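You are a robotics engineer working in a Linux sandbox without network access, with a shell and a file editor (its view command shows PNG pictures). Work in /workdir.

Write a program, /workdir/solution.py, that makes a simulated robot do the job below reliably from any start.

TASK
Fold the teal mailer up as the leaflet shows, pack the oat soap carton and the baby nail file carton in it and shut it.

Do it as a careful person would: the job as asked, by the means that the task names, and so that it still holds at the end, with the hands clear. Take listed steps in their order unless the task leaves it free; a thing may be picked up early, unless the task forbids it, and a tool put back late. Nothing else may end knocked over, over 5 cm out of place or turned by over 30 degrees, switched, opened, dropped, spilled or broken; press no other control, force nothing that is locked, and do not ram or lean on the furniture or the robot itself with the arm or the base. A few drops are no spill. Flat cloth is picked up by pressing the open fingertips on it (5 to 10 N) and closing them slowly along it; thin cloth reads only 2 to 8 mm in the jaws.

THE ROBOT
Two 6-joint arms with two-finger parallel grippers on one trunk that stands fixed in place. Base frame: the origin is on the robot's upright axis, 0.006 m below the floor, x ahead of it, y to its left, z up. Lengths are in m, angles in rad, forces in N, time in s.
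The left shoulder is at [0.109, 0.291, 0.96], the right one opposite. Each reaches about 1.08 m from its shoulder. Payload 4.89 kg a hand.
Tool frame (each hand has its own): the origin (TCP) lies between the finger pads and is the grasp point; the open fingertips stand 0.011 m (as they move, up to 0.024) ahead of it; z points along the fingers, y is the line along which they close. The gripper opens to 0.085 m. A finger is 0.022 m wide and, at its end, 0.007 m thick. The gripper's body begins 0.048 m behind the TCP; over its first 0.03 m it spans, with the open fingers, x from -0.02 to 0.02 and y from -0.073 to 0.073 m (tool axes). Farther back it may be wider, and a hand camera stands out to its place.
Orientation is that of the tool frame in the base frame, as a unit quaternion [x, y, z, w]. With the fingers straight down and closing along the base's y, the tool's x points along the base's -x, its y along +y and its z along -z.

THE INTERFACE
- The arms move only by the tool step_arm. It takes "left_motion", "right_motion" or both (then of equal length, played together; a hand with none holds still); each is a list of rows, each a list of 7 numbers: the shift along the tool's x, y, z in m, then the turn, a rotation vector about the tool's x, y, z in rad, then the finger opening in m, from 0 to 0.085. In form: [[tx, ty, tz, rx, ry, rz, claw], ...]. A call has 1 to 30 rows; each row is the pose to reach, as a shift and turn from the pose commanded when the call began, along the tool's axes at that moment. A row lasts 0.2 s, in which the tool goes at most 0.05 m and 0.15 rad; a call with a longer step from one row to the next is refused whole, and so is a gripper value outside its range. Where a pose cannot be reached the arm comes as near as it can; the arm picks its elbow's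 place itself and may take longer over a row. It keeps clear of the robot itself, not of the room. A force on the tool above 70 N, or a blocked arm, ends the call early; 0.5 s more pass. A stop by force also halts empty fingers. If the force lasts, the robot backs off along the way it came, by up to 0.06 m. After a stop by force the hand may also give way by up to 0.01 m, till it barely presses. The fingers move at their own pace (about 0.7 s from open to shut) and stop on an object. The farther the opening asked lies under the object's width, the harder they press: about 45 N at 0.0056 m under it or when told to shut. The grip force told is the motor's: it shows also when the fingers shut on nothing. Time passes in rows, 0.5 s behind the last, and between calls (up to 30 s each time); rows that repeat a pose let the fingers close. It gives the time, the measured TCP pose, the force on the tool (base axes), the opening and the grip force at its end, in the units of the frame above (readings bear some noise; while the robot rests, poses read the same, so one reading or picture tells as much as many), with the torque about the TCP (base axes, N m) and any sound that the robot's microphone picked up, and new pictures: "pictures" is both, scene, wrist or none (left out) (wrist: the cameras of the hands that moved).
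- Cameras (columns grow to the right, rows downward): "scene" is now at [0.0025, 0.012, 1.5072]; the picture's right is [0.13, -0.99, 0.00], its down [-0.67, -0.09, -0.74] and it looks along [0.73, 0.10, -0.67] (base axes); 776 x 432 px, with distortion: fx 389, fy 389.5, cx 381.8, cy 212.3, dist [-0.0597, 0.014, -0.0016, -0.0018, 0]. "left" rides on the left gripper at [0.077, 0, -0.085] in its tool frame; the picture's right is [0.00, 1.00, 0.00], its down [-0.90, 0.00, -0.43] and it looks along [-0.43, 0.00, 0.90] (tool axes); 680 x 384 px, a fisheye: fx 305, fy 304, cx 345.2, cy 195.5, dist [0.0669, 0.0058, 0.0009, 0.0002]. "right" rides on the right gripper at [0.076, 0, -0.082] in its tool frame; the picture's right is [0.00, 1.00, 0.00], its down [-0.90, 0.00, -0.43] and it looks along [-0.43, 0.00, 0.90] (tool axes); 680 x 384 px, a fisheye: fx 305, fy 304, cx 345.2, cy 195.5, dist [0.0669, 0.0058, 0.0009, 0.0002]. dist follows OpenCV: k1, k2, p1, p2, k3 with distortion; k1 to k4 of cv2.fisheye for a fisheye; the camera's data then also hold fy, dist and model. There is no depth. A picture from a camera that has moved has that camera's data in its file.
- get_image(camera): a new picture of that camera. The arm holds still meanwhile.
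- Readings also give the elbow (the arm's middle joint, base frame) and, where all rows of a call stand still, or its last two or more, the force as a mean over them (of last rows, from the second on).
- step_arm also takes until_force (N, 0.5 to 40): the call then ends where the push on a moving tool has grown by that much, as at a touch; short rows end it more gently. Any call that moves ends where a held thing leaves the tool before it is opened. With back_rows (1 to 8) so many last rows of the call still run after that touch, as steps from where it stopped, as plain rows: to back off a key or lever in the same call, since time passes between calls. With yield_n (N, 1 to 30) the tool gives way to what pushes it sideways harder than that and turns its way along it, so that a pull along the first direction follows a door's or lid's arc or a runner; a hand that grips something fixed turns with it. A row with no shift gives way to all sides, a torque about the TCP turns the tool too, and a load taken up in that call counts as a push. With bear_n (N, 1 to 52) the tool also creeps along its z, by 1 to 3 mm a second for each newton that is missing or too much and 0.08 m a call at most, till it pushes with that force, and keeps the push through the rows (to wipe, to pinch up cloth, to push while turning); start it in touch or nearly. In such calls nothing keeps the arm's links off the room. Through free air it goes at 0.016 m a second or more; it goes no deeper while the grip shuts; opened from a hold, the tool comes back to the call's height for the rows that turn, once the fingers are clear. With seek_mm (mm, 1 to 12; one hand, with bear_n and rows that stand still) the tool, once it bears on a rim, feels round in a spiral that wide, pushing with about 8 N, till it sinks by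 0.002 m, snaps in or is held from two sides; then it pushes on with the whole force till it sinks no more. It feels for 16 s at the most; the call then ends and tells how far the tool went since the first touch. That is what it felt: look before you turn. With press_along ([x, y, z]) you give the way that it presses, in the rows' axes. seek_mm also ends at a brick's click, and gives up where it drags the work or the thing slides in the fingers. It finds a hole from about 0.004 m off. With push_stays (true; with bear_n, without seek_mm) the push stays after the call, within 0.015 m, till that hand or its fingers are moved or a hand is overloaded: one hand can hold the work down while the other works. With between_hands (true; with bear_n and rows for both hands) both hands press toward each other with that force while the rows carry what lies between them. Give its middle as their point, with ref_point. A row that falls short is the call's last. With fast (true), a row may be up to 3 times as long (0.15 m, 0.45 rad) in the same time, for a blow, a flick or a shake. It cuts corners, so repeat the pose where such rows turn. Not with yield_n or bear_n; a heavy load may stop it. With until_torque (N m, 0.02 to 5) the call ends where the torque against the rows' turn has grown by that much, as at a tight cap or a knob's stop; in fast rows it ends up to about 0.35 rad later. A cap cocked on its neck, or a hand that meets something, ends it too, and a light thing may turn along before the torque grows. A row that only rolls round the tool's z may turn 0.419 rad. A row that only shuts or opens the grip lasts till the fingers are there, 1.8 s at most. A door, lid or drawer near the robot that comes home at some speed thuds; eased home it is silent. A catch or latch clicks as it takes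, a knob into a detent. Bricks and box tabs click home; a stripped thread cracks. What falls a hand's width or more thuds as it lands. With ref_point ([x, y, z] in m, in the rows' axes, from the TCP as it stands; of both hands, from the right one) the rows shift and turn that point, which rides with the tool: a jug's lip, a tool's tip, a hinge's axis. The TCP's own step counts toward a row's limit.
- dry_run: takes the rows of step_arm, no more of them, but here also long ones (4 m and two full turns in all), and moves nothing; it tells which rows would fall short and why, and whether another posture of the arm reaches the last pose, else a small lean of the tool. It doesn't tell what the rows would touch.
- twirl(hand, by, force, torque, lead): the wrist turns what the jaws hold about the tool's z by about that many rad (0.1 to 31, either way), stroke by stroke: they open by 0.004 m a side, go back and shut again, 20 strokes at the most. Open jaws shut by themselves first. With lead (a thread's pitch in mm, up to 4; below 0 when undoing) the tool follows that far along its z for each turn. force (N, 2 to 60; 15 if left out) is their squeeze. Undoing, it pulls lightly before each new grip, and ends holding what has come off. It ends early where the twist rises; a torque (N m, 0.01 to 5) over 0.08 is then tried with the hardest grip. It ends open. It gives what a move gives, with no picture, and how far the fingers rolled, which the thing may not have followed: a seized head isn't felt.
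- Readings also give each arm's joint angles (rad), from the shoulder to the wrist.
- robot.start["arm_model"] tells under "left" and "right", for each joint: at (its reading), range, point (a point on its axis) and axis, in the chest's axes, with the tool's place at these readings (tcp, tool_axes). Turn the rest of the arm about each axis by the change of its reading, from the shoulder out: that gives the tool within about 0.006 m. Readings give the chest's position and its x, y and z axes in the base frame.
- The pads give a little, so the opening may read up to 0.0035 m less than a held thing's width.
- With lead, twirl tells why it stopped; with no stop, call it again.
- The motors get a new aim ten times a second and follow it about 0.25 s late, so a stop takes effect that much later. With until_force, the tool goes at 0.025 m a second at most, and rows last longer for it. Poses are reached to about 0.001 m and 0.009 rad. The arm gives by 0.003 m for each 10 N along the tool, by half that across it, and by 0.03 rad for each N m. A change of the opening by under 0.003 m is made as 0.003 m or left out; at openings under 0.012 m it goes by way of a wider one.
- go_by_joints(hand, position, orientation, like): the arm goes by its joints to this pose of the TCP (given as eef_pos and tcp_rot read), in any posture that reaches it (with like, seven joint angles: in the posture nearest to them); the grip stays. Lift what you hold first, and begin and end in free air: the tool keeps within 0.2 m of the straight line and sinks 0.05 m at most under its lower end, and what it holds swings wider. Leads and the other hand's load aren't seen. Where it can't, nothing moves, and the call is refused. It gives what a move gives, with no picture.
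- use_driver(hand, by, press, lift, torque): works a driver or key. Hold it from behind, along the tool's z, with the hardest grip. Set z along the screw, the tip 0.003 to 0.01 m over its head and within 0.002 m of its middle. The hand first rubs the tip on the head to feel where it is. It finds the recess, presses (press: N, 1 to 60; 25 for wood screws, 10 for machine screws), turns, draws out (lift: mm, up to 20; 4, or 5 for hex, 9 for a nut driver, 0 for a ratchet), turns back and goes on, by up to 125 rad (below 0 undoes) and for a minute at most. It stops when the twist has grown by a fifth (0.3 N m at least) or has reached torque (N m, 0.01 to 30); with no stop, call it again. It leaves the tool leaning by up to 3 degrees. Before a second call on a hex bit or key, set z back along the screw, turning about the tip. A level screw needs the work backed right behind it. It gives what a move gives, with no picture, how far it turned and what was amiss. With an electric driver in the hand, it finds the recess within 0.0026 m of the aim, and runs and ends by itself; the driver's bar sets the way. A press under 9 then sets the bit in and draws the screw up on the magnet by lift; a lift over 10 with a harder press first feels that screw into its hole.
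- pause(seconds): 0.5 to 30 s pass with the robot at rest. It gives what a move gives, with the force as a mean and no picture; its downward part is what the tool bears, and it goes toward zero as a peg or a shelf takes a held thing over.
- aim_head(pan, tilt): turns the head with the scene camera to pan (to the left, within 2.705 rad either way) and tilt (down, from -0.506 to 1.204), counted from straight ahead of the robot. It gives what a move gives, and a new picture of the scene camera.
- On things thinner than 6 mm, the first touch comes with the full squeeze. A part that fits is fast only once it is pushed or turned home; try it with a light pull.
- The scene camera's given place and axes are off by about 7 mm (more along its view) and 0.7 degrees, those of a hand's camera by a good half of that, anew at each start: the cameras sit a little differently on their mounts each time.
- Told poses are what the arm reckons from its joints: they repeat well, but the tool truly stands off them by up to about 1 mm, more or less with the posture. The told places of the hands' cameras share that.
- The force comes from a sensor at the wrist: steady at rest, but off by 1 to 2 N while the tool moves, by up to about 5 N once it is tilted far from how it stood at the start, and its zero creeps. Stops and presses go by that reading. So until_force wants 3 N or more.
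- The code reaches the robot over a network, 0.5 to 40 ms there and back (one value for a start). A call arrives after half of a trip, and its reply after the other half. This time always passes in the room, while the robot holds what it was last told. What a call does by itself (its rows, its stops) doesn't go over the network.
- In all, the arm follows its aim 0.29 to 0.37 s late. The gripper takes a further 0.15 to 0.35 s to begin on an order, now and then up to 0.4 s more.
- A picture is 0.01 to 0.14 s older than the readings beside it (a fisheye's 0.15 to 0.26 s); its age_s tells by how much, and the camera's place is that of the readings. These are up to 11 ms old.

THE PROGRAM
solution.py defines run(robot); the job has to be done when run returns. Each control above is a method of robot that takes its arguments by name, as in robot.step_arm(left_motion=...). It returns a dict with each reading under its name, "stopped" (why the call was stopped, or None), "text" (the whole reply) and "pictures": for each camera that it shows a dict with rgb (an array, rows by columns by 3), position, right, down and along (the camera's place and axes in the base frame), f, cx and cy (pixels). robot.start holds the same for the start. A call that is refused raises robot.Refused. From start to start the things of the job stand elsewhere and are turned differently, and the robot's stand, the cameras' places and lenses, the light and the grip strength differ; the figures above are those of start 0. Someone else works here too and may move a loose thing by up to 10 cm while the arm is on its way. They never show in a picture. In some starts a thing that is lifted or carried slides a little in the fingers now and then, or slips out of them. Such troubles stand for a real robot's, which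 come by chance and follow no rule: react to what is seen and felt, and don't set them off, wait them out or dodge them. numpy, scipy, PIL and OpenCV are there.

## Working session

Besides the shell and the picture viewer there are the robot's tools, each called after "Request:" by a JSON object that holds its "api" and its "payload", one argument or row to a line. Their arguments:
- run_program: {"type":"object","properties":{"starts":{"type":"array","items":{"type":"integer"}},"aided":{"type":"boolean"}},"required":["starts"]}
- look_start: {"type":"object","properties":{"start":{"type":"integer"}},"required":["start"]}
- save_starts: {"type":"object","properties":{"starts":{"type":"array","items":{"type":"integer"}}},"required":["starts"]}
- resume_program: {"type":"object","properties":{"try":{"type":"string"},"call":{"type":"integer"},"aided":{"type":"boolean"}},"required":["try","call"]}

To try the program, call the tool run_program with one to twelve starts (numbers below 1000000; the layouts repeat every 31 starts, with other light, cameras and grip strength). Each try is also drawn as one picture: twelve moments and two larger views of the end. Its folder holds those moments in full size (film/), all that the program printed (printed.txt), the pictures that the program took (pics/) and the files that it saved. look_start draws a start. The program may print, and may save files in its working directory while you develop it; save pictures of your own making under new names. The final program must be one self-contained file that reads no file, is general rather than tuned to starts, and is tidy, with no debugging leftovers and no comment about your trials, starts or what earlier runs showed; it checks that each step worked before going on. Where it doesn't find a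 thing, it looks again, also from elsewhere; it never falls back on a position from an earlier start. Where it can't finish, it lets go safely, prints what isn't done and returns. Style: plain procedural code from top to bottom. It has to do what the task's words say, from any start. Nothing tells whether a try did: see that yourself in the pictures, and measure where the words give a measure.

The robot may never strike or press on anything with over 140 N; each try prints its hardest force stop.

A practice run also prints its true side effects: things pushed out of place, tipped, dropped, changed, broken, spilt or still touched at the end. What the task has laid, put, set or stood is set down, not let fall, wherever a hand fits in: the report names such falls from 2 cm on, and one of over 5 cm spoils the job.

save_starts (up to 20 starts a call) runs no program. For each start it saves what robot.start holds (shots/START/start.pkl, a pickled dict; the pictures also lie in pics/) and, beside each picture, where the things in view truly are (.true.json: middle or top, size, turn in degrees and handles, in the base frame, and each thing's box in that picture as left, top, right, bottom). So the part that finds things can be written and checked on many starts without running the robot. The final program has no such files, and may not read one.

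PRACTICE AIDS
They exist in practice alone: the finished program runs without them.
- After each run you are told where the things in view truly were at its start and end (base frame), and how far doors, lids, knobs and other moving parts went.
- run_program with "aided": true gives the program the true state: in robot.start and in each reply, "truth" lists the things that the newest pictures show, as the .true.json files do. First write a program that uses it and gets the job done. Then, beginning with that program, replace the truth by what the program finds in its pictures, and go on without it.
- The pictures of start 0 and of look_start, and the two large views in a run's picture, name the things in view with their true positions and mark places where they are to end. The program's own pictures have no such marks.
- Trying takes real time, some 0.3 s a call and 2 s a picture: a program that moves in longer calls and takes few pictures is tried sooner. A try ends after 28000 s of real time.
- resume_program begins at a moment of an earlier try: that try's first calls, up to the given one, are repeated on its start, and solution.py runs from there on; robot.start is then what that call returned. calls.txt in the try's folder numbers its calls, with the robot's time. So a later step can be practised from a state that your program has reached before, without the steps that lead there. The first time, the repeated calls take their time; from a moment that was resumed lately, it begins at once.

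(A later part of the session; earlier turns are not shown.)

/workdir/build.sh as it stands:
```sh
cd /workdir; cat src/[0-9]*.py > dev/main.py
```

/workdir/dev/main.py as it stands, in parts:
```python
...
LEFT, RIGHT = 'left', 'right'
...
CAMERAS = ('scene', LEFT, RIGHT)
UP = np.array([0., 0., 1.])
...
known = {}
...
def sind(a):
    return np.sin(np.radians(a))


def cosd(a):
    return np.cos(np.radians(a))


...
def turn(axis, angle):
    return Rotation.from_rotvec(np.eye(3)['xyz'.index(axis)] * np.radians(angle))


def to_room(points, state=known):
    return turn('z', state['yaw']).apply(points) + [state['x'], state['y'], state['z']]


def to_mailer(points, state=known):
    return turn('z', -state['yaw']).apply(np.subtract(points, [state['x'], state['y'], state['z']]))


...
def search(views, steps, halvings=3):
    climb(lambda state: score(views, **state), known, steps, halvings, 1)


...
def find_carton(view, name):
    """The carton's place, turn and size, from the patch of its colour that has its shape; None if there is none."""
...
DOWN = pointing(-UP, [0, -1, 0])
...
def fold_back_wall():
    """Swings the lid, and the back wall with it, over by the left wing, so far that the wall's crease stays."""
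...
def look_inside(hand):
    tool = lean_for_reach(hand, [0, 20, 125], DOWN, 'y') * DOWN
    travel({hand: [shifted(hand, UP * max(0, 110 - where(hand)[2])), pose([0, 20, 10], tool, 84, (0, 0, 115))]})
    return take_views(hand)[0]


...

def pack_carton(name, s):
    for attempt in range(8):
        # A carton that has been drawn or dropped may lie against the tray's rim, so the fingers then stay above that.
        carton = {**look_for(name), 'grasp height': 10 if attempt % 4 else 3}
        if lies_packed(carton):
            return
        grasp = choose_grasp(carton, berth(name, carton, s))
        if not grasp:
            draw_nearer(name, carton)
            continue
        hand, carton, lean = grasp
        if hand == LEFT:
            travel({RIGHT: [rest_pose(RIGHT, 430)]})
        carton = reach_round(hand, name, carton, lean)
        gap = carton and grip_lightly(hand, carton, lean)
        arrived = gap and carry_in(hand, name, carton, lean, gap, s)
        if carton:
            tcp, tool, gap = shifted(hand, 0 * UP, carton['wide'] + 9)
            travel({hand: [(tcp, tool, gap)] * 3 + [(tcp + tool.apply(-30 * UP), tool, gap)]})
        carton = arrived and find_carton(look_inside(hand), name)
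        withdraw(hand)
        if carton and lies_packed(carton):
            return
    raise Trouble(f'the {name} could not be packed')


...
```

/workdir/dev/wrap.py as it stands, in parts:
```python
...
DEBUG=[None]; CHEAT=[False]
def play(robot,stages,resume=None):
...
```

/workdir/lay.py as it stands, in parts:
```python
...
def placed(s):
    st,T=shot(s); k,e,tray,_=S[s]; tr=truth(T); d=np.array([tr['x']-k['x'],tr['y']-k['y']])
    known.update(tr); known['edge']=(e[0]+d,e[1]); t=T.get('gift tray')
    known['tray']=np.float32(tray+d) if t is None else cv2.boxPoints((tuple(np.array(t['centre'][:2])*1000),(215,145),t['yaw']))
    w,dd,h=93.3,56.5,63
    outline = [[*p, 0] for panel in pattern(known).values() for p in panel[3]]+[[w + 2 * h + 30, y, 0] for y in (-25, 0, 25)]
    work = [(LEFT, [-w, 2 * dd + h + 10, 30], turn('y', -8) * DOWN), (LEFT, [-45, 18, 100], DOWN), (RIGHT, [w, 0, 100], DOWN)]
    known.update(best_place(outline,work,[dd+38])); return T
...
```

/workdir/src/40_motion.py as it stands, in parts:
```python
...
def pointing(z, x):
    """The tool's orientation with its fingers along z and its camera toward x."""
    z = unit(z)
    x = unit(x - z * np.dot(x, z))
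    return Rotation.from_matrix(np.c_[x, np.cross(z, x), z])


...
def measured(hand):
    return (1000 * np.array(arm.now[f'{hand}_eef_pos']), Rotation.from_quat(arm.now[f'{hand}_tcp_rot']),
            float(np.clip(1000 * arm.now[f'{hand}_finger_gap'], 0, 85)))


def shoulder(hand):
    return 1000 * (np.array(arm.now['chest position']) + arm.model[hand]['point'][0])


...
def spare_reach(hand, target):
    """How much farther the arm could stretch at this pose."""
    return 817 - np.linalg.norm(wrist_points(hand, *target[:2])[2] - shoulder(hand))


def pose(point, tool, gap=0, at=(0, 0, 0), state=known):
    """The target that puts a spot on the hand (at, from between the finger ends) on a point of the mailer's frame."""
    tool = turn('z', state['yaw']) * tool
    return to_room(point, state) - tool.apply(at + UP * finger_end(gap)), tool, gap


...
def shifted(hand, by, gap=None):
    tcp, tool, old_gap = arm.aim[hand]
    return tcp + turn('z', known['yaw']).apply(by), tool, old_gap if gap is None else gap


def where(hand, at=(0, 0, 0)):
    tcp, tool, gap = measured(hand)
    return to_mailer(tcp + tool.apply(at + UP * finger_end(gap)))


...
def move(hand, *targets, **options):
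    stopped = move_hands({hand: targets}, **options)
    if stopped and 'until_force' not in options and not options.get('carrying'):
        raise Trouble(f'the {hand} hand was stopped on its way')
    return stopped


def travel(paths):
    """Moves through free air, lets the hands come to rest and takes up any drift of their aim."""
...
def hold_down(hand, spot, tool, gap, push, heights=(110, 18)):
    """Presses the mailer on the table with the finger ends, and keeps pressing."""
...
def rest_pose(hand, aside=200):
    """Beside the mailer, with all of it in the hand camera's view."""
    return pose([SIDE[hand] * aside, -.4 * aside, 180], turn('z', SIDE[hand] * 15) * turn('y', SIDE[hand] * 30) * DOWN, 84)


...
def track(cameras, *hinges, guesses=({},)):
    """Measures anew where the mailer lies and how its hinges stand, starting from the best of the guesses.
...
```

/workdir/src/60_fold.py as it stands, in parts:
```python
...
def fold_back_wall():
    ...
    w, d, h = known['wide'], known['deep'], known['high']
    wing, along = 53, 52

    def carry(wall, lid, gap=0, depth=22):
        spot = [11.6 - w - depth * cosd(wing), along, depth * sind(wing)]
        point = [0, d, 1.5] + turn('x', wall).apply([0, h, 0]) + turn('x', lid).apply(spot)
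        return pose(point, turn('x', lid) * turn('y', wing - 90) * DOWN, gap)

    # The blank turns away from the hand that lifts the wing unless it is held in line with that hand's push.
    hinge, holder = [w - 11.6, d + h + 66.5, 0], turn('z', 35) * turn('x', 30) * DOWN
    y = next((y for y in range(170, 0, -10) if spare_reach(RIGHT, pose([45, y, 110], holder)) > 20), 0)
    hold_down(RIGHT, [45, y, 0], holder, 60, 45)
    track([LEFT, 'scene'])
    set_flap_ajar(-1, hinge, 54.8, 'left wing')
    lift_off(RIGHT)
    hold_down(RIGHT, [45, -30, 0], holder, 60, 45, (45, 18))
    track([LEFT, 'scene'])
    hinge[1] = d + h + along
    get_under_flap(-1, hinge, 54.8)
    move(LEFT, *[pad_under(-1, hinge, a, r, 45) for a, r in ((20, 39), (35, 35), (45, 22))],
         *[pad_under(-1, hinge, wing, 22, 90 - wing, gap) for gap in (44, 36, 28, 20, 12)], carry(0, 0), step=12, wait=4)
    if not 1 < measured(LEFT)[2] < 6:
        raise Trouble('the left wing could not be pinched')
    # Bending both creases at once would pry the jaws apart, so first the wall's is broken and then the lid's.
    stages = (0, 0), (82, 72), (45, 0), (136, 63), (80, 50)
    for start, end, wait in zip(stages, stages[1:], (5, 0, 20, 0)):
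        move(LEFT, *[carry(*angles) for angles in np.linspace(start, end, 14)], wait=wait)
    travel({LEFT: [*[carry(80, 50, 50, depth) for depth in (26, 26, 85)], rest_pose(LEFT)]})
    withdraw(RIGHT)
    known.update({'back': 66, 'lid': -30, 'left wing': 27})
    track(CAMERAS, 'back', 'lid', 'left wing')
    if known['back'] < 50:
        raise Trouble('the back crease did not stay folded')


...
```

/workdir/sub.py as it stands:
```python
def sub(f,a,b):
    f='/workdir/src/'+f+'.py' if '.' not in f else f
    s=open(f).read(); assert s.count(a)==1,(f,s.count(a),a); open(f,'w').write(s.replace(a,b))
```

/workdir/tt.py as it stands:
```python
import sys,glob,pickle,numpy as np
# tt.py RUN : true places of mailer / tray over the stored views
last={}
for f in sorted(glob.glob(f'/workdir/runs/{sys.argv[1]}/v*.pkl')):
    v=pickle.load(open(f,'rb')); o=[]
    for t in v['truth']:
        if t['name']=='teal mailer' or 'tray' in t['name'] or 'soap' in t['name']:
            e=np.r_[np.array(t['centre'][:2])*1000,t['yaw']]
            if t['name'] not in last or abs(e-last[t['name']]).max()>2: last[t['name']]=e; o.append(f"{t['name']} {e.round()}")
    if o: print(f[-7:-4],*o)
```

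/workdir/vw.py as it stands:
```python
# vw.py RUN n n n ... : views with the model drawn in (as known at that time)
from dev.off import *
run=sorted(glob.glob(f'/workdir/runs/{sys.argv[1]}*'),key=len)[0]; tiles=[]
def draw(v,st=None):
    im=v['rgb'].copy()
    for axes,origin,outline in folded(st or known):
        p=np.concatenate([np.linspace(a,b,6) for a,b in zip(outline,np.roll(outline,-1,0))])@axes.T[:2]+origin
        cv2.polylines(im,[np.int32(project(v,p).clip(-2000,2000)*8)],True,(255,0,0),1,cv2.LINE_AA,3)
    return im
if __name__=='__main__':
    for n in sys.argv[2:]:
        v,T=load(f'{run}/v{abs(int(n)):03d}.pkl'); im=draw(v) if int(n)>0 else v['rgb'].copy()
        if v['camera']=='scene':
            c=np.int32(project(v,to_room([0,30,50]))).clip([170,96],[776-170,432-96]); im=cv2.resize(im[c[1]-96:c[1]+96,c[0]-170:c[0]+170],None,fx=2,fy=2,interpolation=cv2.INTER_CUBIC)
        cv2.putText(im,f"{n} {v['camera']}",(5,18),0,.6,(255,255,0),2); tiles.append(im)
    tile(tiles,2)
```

```bash
cd /workdir && python3 tt.py 071_start124 | head -12; awk '$1>=236 && $1<=350' runs/071_start124/log.txt | grep -v grip_lightly | cut -c1-215 | sed -n '18,70p'; grep -E '^5[0-6] ' runs/071_start137/log.txt | cut -c1-170
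```

```text
002 teal mailer [ 777.  300. -110.] oat soap carton [ 978.   12. -155.]
011 teal mailer [723. 220. -87.]
027 gift tray [ 932.   -9. -155.]
072 teal mailer [729. 221. -85.]
188 teal mailer [732. 224. -86.]
241 teal mailer [594. 403. -66.]
295 oat soap carton [687. 214. -63.]
306 oat soap carton [667. 239. -66.]
330 oat soap carton [678. 222. -66.]
337 oat soap carton [618. 382. -65.]
349 teal mailer [597. 403. -65.]
356 teal mailer [608. 416. -74.] oat soap carton [625. 391. -73.]
276 pack_carton:1272 r[429.9 -171.5 179.8] F[2.4 0.3 -0.6] g84.8/0.0 
277 reach_round:1205 l[447.7 170. 127.5] F[0.5 1.5 -1. ] g66.4/0.0 
279 reach_round:1205 l[486.7 168.4 62.9] F[0.5 1.2 -1. ] g69.3/0.1 
281 reach_round:1211 l[514.5 167. 15.5] F[-0.3 1.1 -0.8] g69.3/0.1 
294 carry_in:1240 l[199.7 4.5 44.6] F[0.5 -1.6 -0.9] g47.3/3.0 soap[200.2 -2.8 49.3 0.4 0. ]
297 see M[1.9 -2.1 1.8 -0.8 0. ]
297 TRACK 0.01 M[1.8 -3.2 1.8 -0. 0. ] back 98/90 lid -28/-34
299 carry_in:1249 l[26.7 5.8 65.1] F[0.9 -1.4 -0.8] g47.3/2.7 soap[26.8 -1.2 69.3 -0. 3. ]
300 carry_in:1252 l[26.9 14.2 30.2] F[1.2 -2.9 3.8] g46.8/2.5 STOP M[1.3 -1.9 1.8 -0. 0. ] soap[27.3 7.3 34.3 -0. 2. ]
301 carry_in:1256 l[180.4 3.9 9.1] F[0.6 -1.5 -1.1] g46.8/2.7 soap[180.4 -3. 13.3 -0. 1. ]
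302 pack_carton:1278 l[180.5 -11.4 36.5] F[0.6 -1.6 -0.2] g56.1/0.0 
303 lift_off:630 l[180.6 -11.3 56.6] F[0.8 -1.3 -0.5] g56.1/0.0 
304 withdraw:638 l[-199.8 -81.1 180. ] F[-0.8 0.8 -0.7] g84.0/0.1 
305 look_for:1119 r[513.8 73.4 154.9] F[-0.6 -0.4 2. ] g84.8/0.1 
307 look_for:1119 r[235.4 -27.4 154.1] F[-0.5 -0.9 1.4] g84.8/0.1 
309 pack_carton:1272 r[431. -171.5 179.8] F[2.7 0.4 -0.6] g84.8/0.1 
310 reach_round:1205 l[182.1 -3.4 147.8] F[0. 0.5 0.3] g68.9/0.2 
312 reach_round:1205 l[179.4 -3.2 72. ] F[-0.3 0.6 0. ] g68.9/0.1 
314 reach_round:1211 l[179.6 -3.4 18.5] F[-0.5 0. 0.2] g68.9/0.0 
329 carry_in:1240 l[199.7 -0.1 46.1] F[-0.2 0.4 -0.9] g46.8/3.1 soap[200.4 0.1 45.3 -0. 0. ]
331 TRACK 0.04 M[-0.5 -0.5 1.8 -0.7 0. ] lid -29/-34
333 carry_in:1249 l[26.6 -0.6 66.4] F[0. 0.3 -1.4] g46.8/3.2 soap[27.2 -0. 65.3 0.3 3. ]
334 carry_in:1252 l[27.3 10.4 25.1] F[-0. 0.1 0.4] g46.8/3.1 STOP soap[27.7 10.7 24.3 -0.7 3. ]
335 pack_carton:1278 l[25.2 12.1 56.9] F[-0.5 0. 0.4] g56.1/0.0 soap[28.2 11.6 15.3 0.3 0. ]
336 look_inside:1110 l[0.1 20. 124.8] F[-0.7 0.1 0.4] g83.6/0.1 
338 withdraw:638 l[-200. -79.6 179.9] F[-0.9 0.9 -0.8] g84.0/0.0 
339 withdraw:638 l[-200.1 -79.6 180. ] F[-0.3 1.4 -1. ] g84.0/0.0 r[200.2 -79.4 180.6] F[2.6 1.6 -0.3] g84.8/0.2 
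342 TRACK 0.02 M[-0.5 -1.3 1.8 -0.3 0. ]
343 pinch_wing:1322 l[-147. 95.3 179.6] F[-0.3 2.6 -0.6] g64.0/0.1 
345 TRACK 0.02 M[-2.3 -0.5 1.8 -0.5 0. ]
346 pinch_wing:1324 l[-109.2 81.7 122.5] F[-0.3 1.6 -1.4] g2.7/42.2 
347 swing_lid:1344 l[-109.4 44.6 126.6] F[0.9 0.5 0.5] g3.2/41.4 M[-1.5 1.3 1.8 0.5 0. ] lid=-2
348 pinch_wing:1322 r[153.3 42.5 181.5] F[2.7 1. 0.7] g63.6/0.0 
350 TRACK 0.02 M[1.7 -0.7 1.8 -0.1 0. ]
50 fold_back_wall:879 l[-91.7 170.1 16.9] F[3.9 -1.6 0.1] g3.3/17.6 M[0.1 -2.9 1.8 0.7 0. ] lw=52
51 fold_back_wall:886 l[-95. 65. 119.4] F[-4.6 4.8 3.8] g3.3/18.5 M[0.2 -9. 1.8 2.7 0. ] back=73
52 fold_back_wall:886 l[-93.2 151.8 61.8] F[-0.2 -2.3 -5.9] g4.8/19.6 M[1.3 -8.2 3.8 1.7 2. ] front=2 lid=-20 back=28
53 fold_back_wall:886 l[-93.7 18.4 107.1] F[-2.2 2.5 19.4] g8.5/22.6 M[-0.3 -12. 1.8 2.7 0. ] lw=48 front=-0 back=101 lid=-13
54 fold_back_wall:886 l[-93.7 18.4 107.1] F[-2.3 2.6 19.2] g8.5/22.4 
55 fold_back_wall:886 l[-93.4 87. 112.3] F[-1.6 -0.9 -7. ] g3.3/17.9 M[0.9 -11.1 6.8 2.7 3. ] lw=50 front=3 lid=-11 back=60
56 fold_back_wall:887 l[-199.2 -80.5 179.2] F[-0.2 0.9 -0.5] g84.0/0.0 M[0.9 -11.1 1.8 1.7 0. ] front=-0 back=51 lid=-6
```

```bash
cd /workdir && awk '$1>=212 && $1<=246' runs/071_start124/log.txt | cut -c1-200 | tail -22; python3 vw.py 071_start124 -241 -242 -243 2>&1 | tail -1; ls runs/071_start124/v2[2-4]*
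```

```text
215 seat_side:1043 r[92.1 17.3 20.8] F[1.2 -5.7 34.1] g9.7/19.0 ri=113 rt=67
216 seat_side:1043 r[92.1 17.8 19. ] F[1.5 -5.7 38.7] g9.7/19.8 heard: click, click ri=100 rt=81
217 seat_side:1046 r[91.8 17. 21.4] F[-0.9 -1.4 -1.3] g9.7/18.6 M[1.7 0.3 2.8 0.7 1. ]
218 lift_off:630 l[-35.5 -3. 25.7] F[-0.9 0.1 -0.3] g29.6/0.2 STOP stopped in row 3 (left hand): the held thing left the tool M[1.7 0.3 5.8 -0.3 1. ]
219 lift_off:630 l[-35.9 -2.2 43.9] F[-0.9 1.2 -0.9] g29.6/0.2 M[1.7 0.3 4.8 -0.3 1. ]
220 fold_side:1057 r[91.7 -19.1 93.1] F[-2.3 -2.1 3.4] g30.4/0.0 M[1.8 1.3 1.8 0.7 0. ]
221 lift_off:630 l[-36. -1.8 64. ] F[-0.9 0.5 -0.5] g29.6/0.1 
222 lift_off:630 r[90.5 -19.5 113. ] F[-2.3 -2.2 2.9] g30.4/0.1 
223 withdraw:638 l[-199.7 -79.1 180.7] F[-1.7 1.4 -0.5] g84.4/0.1 r[200.7 -80.4 180.8] F[1.7 1.4 -0.2] g84.8/0.1 
226 TRACK 0.02 M[0.3 -0.7 1.8 0.4 0. ]
227 look_for:1119 r[266.8 122.2 153.9] F[-0.6 -1.1 1.8] g84.8/0.1 
229 look_for:1119 r[266.9 122.2 154.1] F[-0.7 -2. 1.7] g84.8/0.0 
231 look_for:1119 r[266.9 122.1 154.1] F[-0.7 -2. 1.8] g84.8/0.0 
233 pack_carton:1272 r[430.9 -172.1 180.3] F[2.2 0.6 -0.1] g84.8/0.1 
234 reach_round:1205 l[238.8 128.5 139.3] F[-0.3 0.6 -0.1] g66.4/0.1 
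236 reach_round:1205 l[254.9 134.4 66.9] F[-0.4 0.6 -0.2] g66.4/0.1 file[244.7 160.4 14.3 -69.6 0. ]
238 lift_off:630 l[254.8 134.1 86.6] F[-0.4 0.3 -0.3] g66.4/0.1 
239 withdraw:638 l[-199.5 -80.7 178.9] F[-1.6 0.9 -0.6] g84.0/0.1 M[-187.1 -129.3 1.8 20.4 0. ]
240 look_for:1119 r[267.3 121.8 153.9] F[-0.7 -0.6 1.8] g84.8/0.1 
242 pack_carton:1272 r[430.3 -171.9 180.4] F[2.1 0.7 0. ] g84.8/0.0 
243 reach_round:1205 l[185.5 140. 134.2] F[-0.1 1.4 -1. ] g65.1/0.1 
245 reach_round:1205 l[222.8 153. 69.2] F[-0.3 1.3 -1.2] g65.1/0.1 
FileNotFoundError: [Errno 2] No such file or directory: '/workdir/runs/071_start124/v242.pkl'
runs/071_start124/v224.pkl
runs/071_start124/v225.pkl
runs/071_start124/v226.pkl
runs/071_start124/v228.pkl
runs/071_start124/v230.pkl
runs/071_start124/v232.pkl
runs/071_start124/v235.pkl
runs/071_start124/v237.pkl
runs/071_start124/v241.pkl
runs/071_start124/v244.pkl
runs/071_start124/v246.pkl
runs/071_start124/v248.pkl
```

```bash
cd /workdir && sed -n '/^231 /,/^277 /p' runs/071_start124/log.txt | grep -v grip_l | cut -c1-170; python3 vw.py 071_start124 -235 -237 -241 -246 2>&1 | tail -1
```

```text
231 look_for:1119 r[266.9 122.1 154.1] F[-0.7 -2. 1.8] g84.8/0.0 
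FIND right baby [263.1 138.6] w43.5 [2.3 0.3 0.5 -0.5 0.2]
233 pack_carton:1272 r[430.9 -172.1 180.3] F[2.2 0.6 -0.1] g84.8/0.1 
234 reach_round:1205 l[238.8 128.5 139.3] F[-0.3 0.6 -0.1] g66.4/0.1 
FIND left baby [264.9 137.7] w43.5 [1.6 -1.5 0.2 -0.5 0. ]
236 reach_round:1205 l[254.9 134.4 66.9] F[-0.4 0.6 -0.2] g66.4/0.1 file[244.7 160.4 14.3 -69.6 0. ]
238 lift_off:630 l[254.8 134.1 86.6] F[-0.4 0.3 -0.3] g66.4/0.1 
239 withdraw:638 l[-199.5 -80.7 178.9] F[-1.6 0.9 -0.6] g84.0/0.1 M[-187.1 -129.3 1.8 20.4 0. ]
240 look_for:1119 r[267.3 121.8 153.9] F[-0.7 -0.6 1.8] g84.8/0.1 
FIND right baby [244.5 162.5] w43.2 [2. 0.4 0.1 -0.8 0. ]
242 pack_carton:1272 r[430.3 -171.9 180.4] F[2.1 0.7 0. ] g84.8/0.0 
243 reach_round:1205 l[185.5 140. 134.2] F[-0.1 1.4 -1. ] g65.1/0.1 
FIND left baby [247. 162.2] w43.8 [1.9 -2.2 -0. -0.2 0. ]
245 reach_round:1205 l[222.8 153. 69.2] F[-0.3 1.3 -1.2] g65.1/0.1 
247 reach_round:1211 l[248.6 162.5 21.9] F[-0.6 0.9 -0.8] g65.1/0.1 
SLID [-1. -0.2 1. ]
263 carry_in:1240 l[199.7 4.2 51.7] F[0.7 -0.4 -1.2] g43.7/3.3 file[200.5 -3.1 48.3 0.4 0. ]
266 TRACK 0.04 M[-10.5 -1.2 1.8 -2.6 0. ] back 98/90 lid -28/-34
SLID [-1.2 -0.8 1.8]
268 carry_in:1249 l[-30.7 4.1 71.4] F[1.3 -1.3 0. ] g43.7/3.1 file[-30.1 -2.6 67.3 0.4 5. ]
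269 carry_in:1252 l[-30.2 16.5 18.9] F[0.4 -1.6 1.7] g43.7/2.6 file[-29.7 9.5 15.3 0.4 4. ]
270 pack_carton:1278 l[-28.3 0.2 45. ] F[0.7 -2.1 -0. ] g53.1/0.0 file[-29.7 9.5 14.3 0.4 0. ]
271 look_inside:1110 l[-0.3 19.6 124.3] F[-0.5 -0.3 -0.1] g84.4/0.2 
272 see M[-9.6 -1.7 1.8 -2.6 0. ]
FIND left baby [-30.9 11.1] w45.8 [0.9 1.8 -0.2 1.8 2. ]
273 withdraw:638 l[-200.3 -80.1 180.4] F[-0.7 1. -0.7] g84.4/0.0 
274 look_for:1119 r[505.9 51.5 153.6] F[-1. -0.5 1.8] g84.8/0.1 
FIND right oat [510.9 168.2] w43.8 [1.1 0.8 0.8 -3.2 -1.5]
276 pack_carton:1272 r[429.9 -171.5 179.8] F[2.4 0.3 -0.6] g84.8/0.0 
277 reach_round:1205 l[447.7 170. 127.5] F[0.5 1.5 -1. ] g66.4/0.0 
```

View /workdir/a.png

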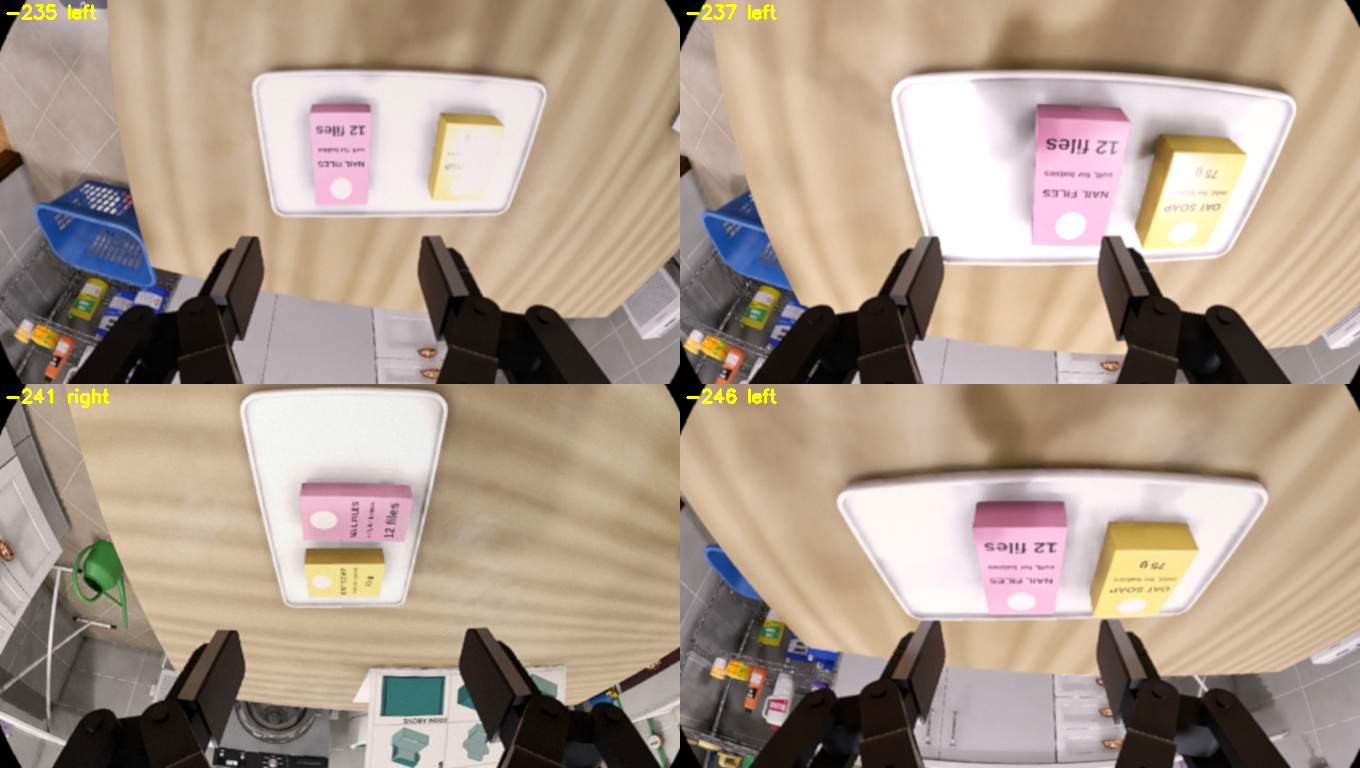

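```bash
cd /workdir
python3 - <<'E'
import glob,re
n=0
for f in sorted(glob.glob('runs/0[4-7]*/log.txt')):
    L=open(f).read(); d=f.split('/')[1]
    n+='reach_round' in L
    for l in L.split('\n'):
        if re.search(r'(reach_round|look_for).*(soap|file)\[',l): print(d,l[:30],l[re.search(r'(soap|file)\[',l).start():][:90])
    if L.count('survey:')>2: print(d,'surveys',L.count('survey:'))
print(n)
E
grep -h 'fold_back_wall:8[0-9]* .*lw=5' runs/0[5-7]*/log.txt | grep -oE 'g[0-9.]+/[0-9.]+' | cut -d/ -f2 | sort -n | tr '\n' ' '; echo;  for r in 070 071; do for f in runs/${r}_*/log.txt; do echo "$(echo $f | cut -d/ -f2) $(grep fold_back_wall $f | grep -E 'back=1[0-9][0-9]' | cut -d' ' -f6- | cut -c1-100)"; done; done
```

```text
052_start0 surveys 3
053_start18 259 reach_round:1132 l[235.2 1 soap[-8.1 35.6 12.8 1.8 0. ]
053_start18 surveys 3
053_start27 surveys 7
053_start5 surveys 3
056_start31 surveys 3
070_start129 surveys 3
071_start124 236 reach_round:1205 l[254.9 1 file[244.7 160.4 14.3 -69.6 0. ]
60
16.6 16.7 16.9 17.6 17.9 21.0 21.3 23.5 23.8 23.8 23.9 24.2 24.4 28.1 29.4 29.7 30.0 30.4 31.8 32.3 32.4 32.6 32.6 33.1 36.2 36.6 36.9 38.5 39.1 41.4 41.6 41.8 46.1 51.8 52.1 52.2 55.5 55.6 55.9 56.2 59.5 59.7 59.7 60.2 64.9 66.9 67.2 72.9 73.0 73.1 73.1 73.6 74.3 77.2 77.6 79.3 80.0 82.3 82.3 82.6 86.3 89.0 
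070_start101 ] F[-0.4 0. 10.1] g3.3/56.2 M[-2.5 -3.8 0.8 1.8 0. ] lw=50 back=134 lid=-72
070_start103 F[-6.3 -2.3 8.9] g3.2/30.0 M[-3.4 -4.8 1.3 3.3 0. ] back=126 lid=-59
070_start106 F[-8.4 3.5 6.1] g3.2/46.5 M[-2.5 -2.3 1.5 2.2 0. ] back=129 lid=-64
070_start111 ] F[-8.6 -0.8 9.8] g2.8/60.1 M[-1.6 -1.7 1.2 1.2 0. ] back=133 lid=-68
070_start120 F[1.2 1. 8.4] g2.9/89.4 M[-0.1 -0.7 2.3 0.5 0. ] back=135 lid=-71
070_start121 F[-2.6 -3.2 9.8] g3.2/27.5 back=134 lid=-69
070_start122 F[-0.5 -4.9 7. ] g3.1/33.0 M[-1. -7.7 0.4 3.8 0. ] lw=49 back=126 lid=-61
070_start123 F[-5.7 0.1 8.5] g2.7/85.8 M[-1.2 -1.4 -0.1 0.6 0. ] back=132 lid=-68
070_start124 F[-6.7 2.7 3.4] g3.2/41.4 M[-0.8 -2.6 2. 2.2 0. ] back=128 lid=-62
070_start129 F[-2.2 -2.5 4.2] g2.9/31.0 M[-0.2 0.2 0.4 0.7 0. ] back=132 lid=-68
071_start103 ] F[-2.9 -2.5 8.6] g3.2/29.3 M[-2. -2.5 0.3 1.9 0. ] back=129 lid=-61
071_start122 F[3.6 -7.6 13.6] g3.1/32.8 M[0.4 -12.4 0.5 4.9 0. ] lw=48 front=-0 back=122 lid=-59
071_start124 F[-4.7 1.7 4.5] g3.2/40.7 M[-1.7 -2.8 1.8 2.8 0. ] back=129 lid=-63
071_start131 F[3. -0.3 8.9] g3.2/21.3 M[-0.8 -2.5 1.3 1.6 0. ] back=134 lid=-68
071_start132 F[-5.2 1.8 11. ] g2.7/52.2 M[-1.2 -2.1 0.5 1. 0. ] back=134 lid=-70
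071_start137 F[-2.2 2.5 19.4] g8.5/22.6 M[-0.3 -12. 1.8 2.7 0. ] lw=48 front=-0 back=101 lid=-13
071_start151 ] F[-1.2 0.5 5.6] g2.9/78.9 M[-0.8 -1.6 -0.1 0.9 0. ] back=133 lid=-69
071_start152 F[-1.8 -2.9 8.2] g3.1/20.4 M[-0.7 -1.9 1. 1. 0. ] back=133 lid=-68
071_start3 ] F[-3.7 -0.3 9.2] g3.1/17.4 M[-0.1 -0.1 1.1 1. 0. ] back=130 lid=-64
071_start6 ] F[-0.8 -1.5 7.4] g3.2/38.5 back=133 lid=-68
```

```bash
cd /workdir && cat > a.py <<'E'
from sub import sub
sub('60_fold','''    # The blank turns away from the hand''','''    def swing(*stages, wait):
        track(CAMERAS, 'back', 'lid')
        move(LEFT, *[carry(*angles) for leg in zip(stages, stages[1:]) for angles in np.linspace(*leg, 12)], wait=wait)
        known.update(back=stages[-1][0], lid=stages[-1][1] - stages[-1][0])

    # The blank turns away from the hand''')
sub('60_fold',"hold_down(RIGHT, [45, -30, 0], holder, 60, 45, (45, 18))","hold_down(RIGHT, [-25, -25, 0], holder, 60, 45, (45, 18))")
s=open('src/60_fold.py').read()
a=s.index("    # Bending both creases at once"); b=s.index("    travel({LEFT: [*[carry(80, 50, 50, depth)")
s=s[:a]+'''    known['left wing'] = wing
    track(CAMERAS)
    along = where(LEFT)[1] - d - h
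    # Bending both creases at once would pry the jaws apart, so first the wall's is broken and then the lid's.
    swing((0, 0), (82, 72), wait=5)
    for _ in range(3):
        swing((80, 60), (35, 0), (66, -4), wait=2)
        swing((66, -4), (135, 63), wait=20)
        pried_apart = measured(LEFT)[2] > 5.5
        move(LEFT, *[carry(*angles) for angles in np.linspace((135, 63), (80, 50), 12)], wait=2)
        known.update(back=80, lid=-30)
        if not pried_apart:
            break
'''+s[b:]
s=s.replace("if known['back'] < 50:","if known['back'] < 54:")
open('src/60_fold.py','w').write(s)
sub('70_pack','''def pack_carton(name, s):
''','''def pass_lid(hand):
    """On its way to and from the tray the left hand goes round the front of the open lid."""
    if hand == LEFT:
        travel({RIGHT: [rest_pose(RIGHT, 430)]})
        move(LEFT, shifted(LEFT, UP * max(0, 60 - where(LEFT)[2])), pose([185, -25, 140], DOWN, 84))


def pack_carton(name, s):
''')
sub('70_pack','''        if hand == LEFT:
            travel({RIGHT: [rest_pose(RIGHT, 430)]})
        carton = reach_round''','''        pass_lid(hand)
        carton = reach_round''')
sub('70_pack','''        carton = arrived and find_carton(look_inside(hand), name)
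''','''        if where(hand)[0] > known['wide']:
            pass_lid(hand)
        carton = arrived and find_carton(look_inside(hand), name)
''')
E
python3 a.py && sh build.sh && cat > a.py <<'E'
from lay import *
holder=turn('z', 35) * turn('x', 30) * DOWN
for s in range(31):
    T=placed(s); w,d,h=93.3,56.5,63
    def carry(wall, lid, gap=0, depth=22,wing=53,along=52):
        spot = [11.6 - w - depth * cosd(wing), along, depth * sind(wing)]
        point = [0, d, 1.5] + turn('x', wall).apply([0, h, 0]) + turn('x', lid).apply(spot)
        return pose(point, turn('x', lid) * turn('y', wing - 90) * DOWN, gap)
    r=[spare_reach(RIGHT,pose([-25,-25,45],holder,60)),spare_reach(LEFT,carry(35,0)),spare_reach(LEFT,carry(66,-4)),spare_reach(LEFT,pose([185,-25,140],DOWN,84))]
    dy=max(0, 630 - np.hypot(*to_mailer(shoulder(LEFT))[:2]))
    r+=[dy]+[spare_reach(RIGHT,pose([99+x,dy,74+z],turn('y',10)*pointing(-UP,[1,0,0]))) for x,z in ((0,0),(60,40))]
    if min(r[:4]+r[5:])<90: print(s,np.array(r).round())
E
python3 a.py
```

```text
0 [117. 111. 117. 154.   0.  80. 104.]
1 [269.  48.  56.  39.   0. 221. 240.]
5 [159. 276. 281. 287.  98.  47.  70.]
8 [165. 237. 243. 237.  45.  88. 110.]
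10 [108.  95. 101. 149.   0.  72.  98.]
12 [277.  79.  87.  69.   0. 234. 253.]
13 [113. 159. 165. 202.   0.  78. 103.]
16 [180. 286. 291. 252.  76.  64.  82.]
22 [178.  74.  81. 110.   0. 144. 168.]
27 [168. 128. 136.  29.   0.  74.  78.]
30 [ 52. 156. 161. 253.  20.  15.  44.]
```

```bash
cd /workdir && cat > a.py <<'E'
from sub import sub
sub('70_pack',"pose([185, -25, 140], DOWN, 84)","pose([185, -25, 140], turn('y', -15) * DOWN, 84)")
sub('80_lid','''    # Close to the robot the left wrist could not bend far enough to leave its wing, so the hands push the mailer off.
    known.update(zip('xyz', to_room([0, max(0, 630 - np.hypot(*to_mailer(shoulder(LEFT))[:2])), 0])))
''','''    # The hands take the mailer along: away till the left wrist has room to leave its wing, and into the right arm's reach.
    known.update(zip('xyz', to_room([0, max(0, 630 - np.hypot(*to_mailer(shoulder(LEFT))[:2])), 0])))
    known.update(zip('xyz', to_room([1.3 * max(0, 20 - spare_reach(RIGHT, pose(*on_right_wall()))), 0, 0])))
''')
sub('80_lid','''def fold_lid_flaps():''','''def on_right_wall():
    """The spot on top of the right wall, and the tool's orientation, for holding the mailer down clear of its lid."""
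    return np.array([known['wide'] + 6, 0, known['high'] + 1]), turn('y', 10) * pointing(-UP, [1, 0, 0])


def fold_lid_flaps():''')
sub('80_lid',"ridge, tool = np.array([known['wide'] + 6, 0, known['high'] + 1]), turn('y', 10) * pointing(-UP, [1, 0, 0])","ridge, tool = on_right_wall()")
E
python3 a.py && sh build.sh && cat > solution.py <<'E'
import sys; sys.path.insert(0,'/workdir/dev')
from wrap import *
from main import *
def walls():
    DEBUG[0]="scene"; fold_back_wall()
def run(robot):
    play(robot,[('place',lay_blank_ready),('walls',walls)])
E
for r in 103 122 6 3 131; do echo "# $r"; sed -n '/== home/,$p' runs/071_start$r/log.txt | grep -E 'hold_down:618|steer' | grep -oE 'M\[[^]]*\]|tuck=[0-9]+|lid=[0-9]+|r\[[^]]*\] F\[[^]]*\]' | tr '\n' ' '; echo; done;  for f in runs/071*/log.txt; do grep -m3 -E 'fold_front_wall' $f | grep -oE 'M\[[^]]*\]|front=[0-9]+' | tr '\n' ' '; echo; done
```

```text
# 103
r[97.4 1.1 65.1] F[4.3 -6.1 34.3] M[0.8 0.1 0.3 0.8 0. ] tuck=68 tuck=77 tuck=89 lid=39 tuck=102 lid=45 M[0.7 1.1 0.3 0.8 0. ] tuck=115 lid=50 lid=58 lid=64 tuck=102 lid=72 
# 122
r[97.8 0.3 65. ] F[4.1 -9.7 36.2] tuck=80 tuck=92 lid=38 tuck=104 lid=43 tuck=118 lid=50 lid=57 lid=65 tuck=103 lid=72 
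# 6
r[98. 0. 63.4] F[3.9 -8.8 36.8] tuck=68 tuck=78 tuck=89 lid=39 tuck=104 lid=43 tuck=118 lid=49 M[1.3 -0.6 -0.4 0.3 0. ] lid=57 lid=64 tuck=104 lid=69 
# 3
r[97.6 2.8 64.8] F[3.2 -4.3 34.8] M[-0.1 1.3 1.1 1.5 0. ] tuck=67 tuck=73 lid=39 M[-1.2 2.2 1.1 1.5 0. ] tuck=84 lid=42 tuck=97 lid=47 M[-1.3 3.2 1.1 1.5 0. ] tuck=110 lid=54 tuck=116 lid=63 tuck=111 lid=70 tuck=102 lid=73 
# 131
r[98. 0. 65.6] F[4.3 -10.1 37.6] tuck=71 tuck=79 tuck=92 lid=39 tuck=102 lid=44 tuck=108 tuck=121 lid=50 lid=58 lid=66 tuck=102 lid=72 
M[1.3 3.2 0.3 0.9 0. ] front=128 
M[0.4 1.1 0.5 0.8 0. ] front=132 
M[0.7 4.2 1.8 0.7 0. ] front=128 
M[0.6 0.7 1.3 0.7 0. ] front=132 
M[0.3 2. 0.5 0.6 0. ] front=130 
M[0.8 2.1 1.8 1.6 0. ] front=130 M[0.9 3.1 1.8 1.6 0. ] 
M[1.5 2.9 -0.1 0.4 0. ] front=129 
M[1.1 1.7 1. 0.4 0. ] front=130 
M[0.3 1.5 1.1 0.1 0. ] M[-0.3 5.6 1.1 1.1 0. ] front=126 
M[0.3 -0.2 -0.4 -0.2 0. ] front=130 
```

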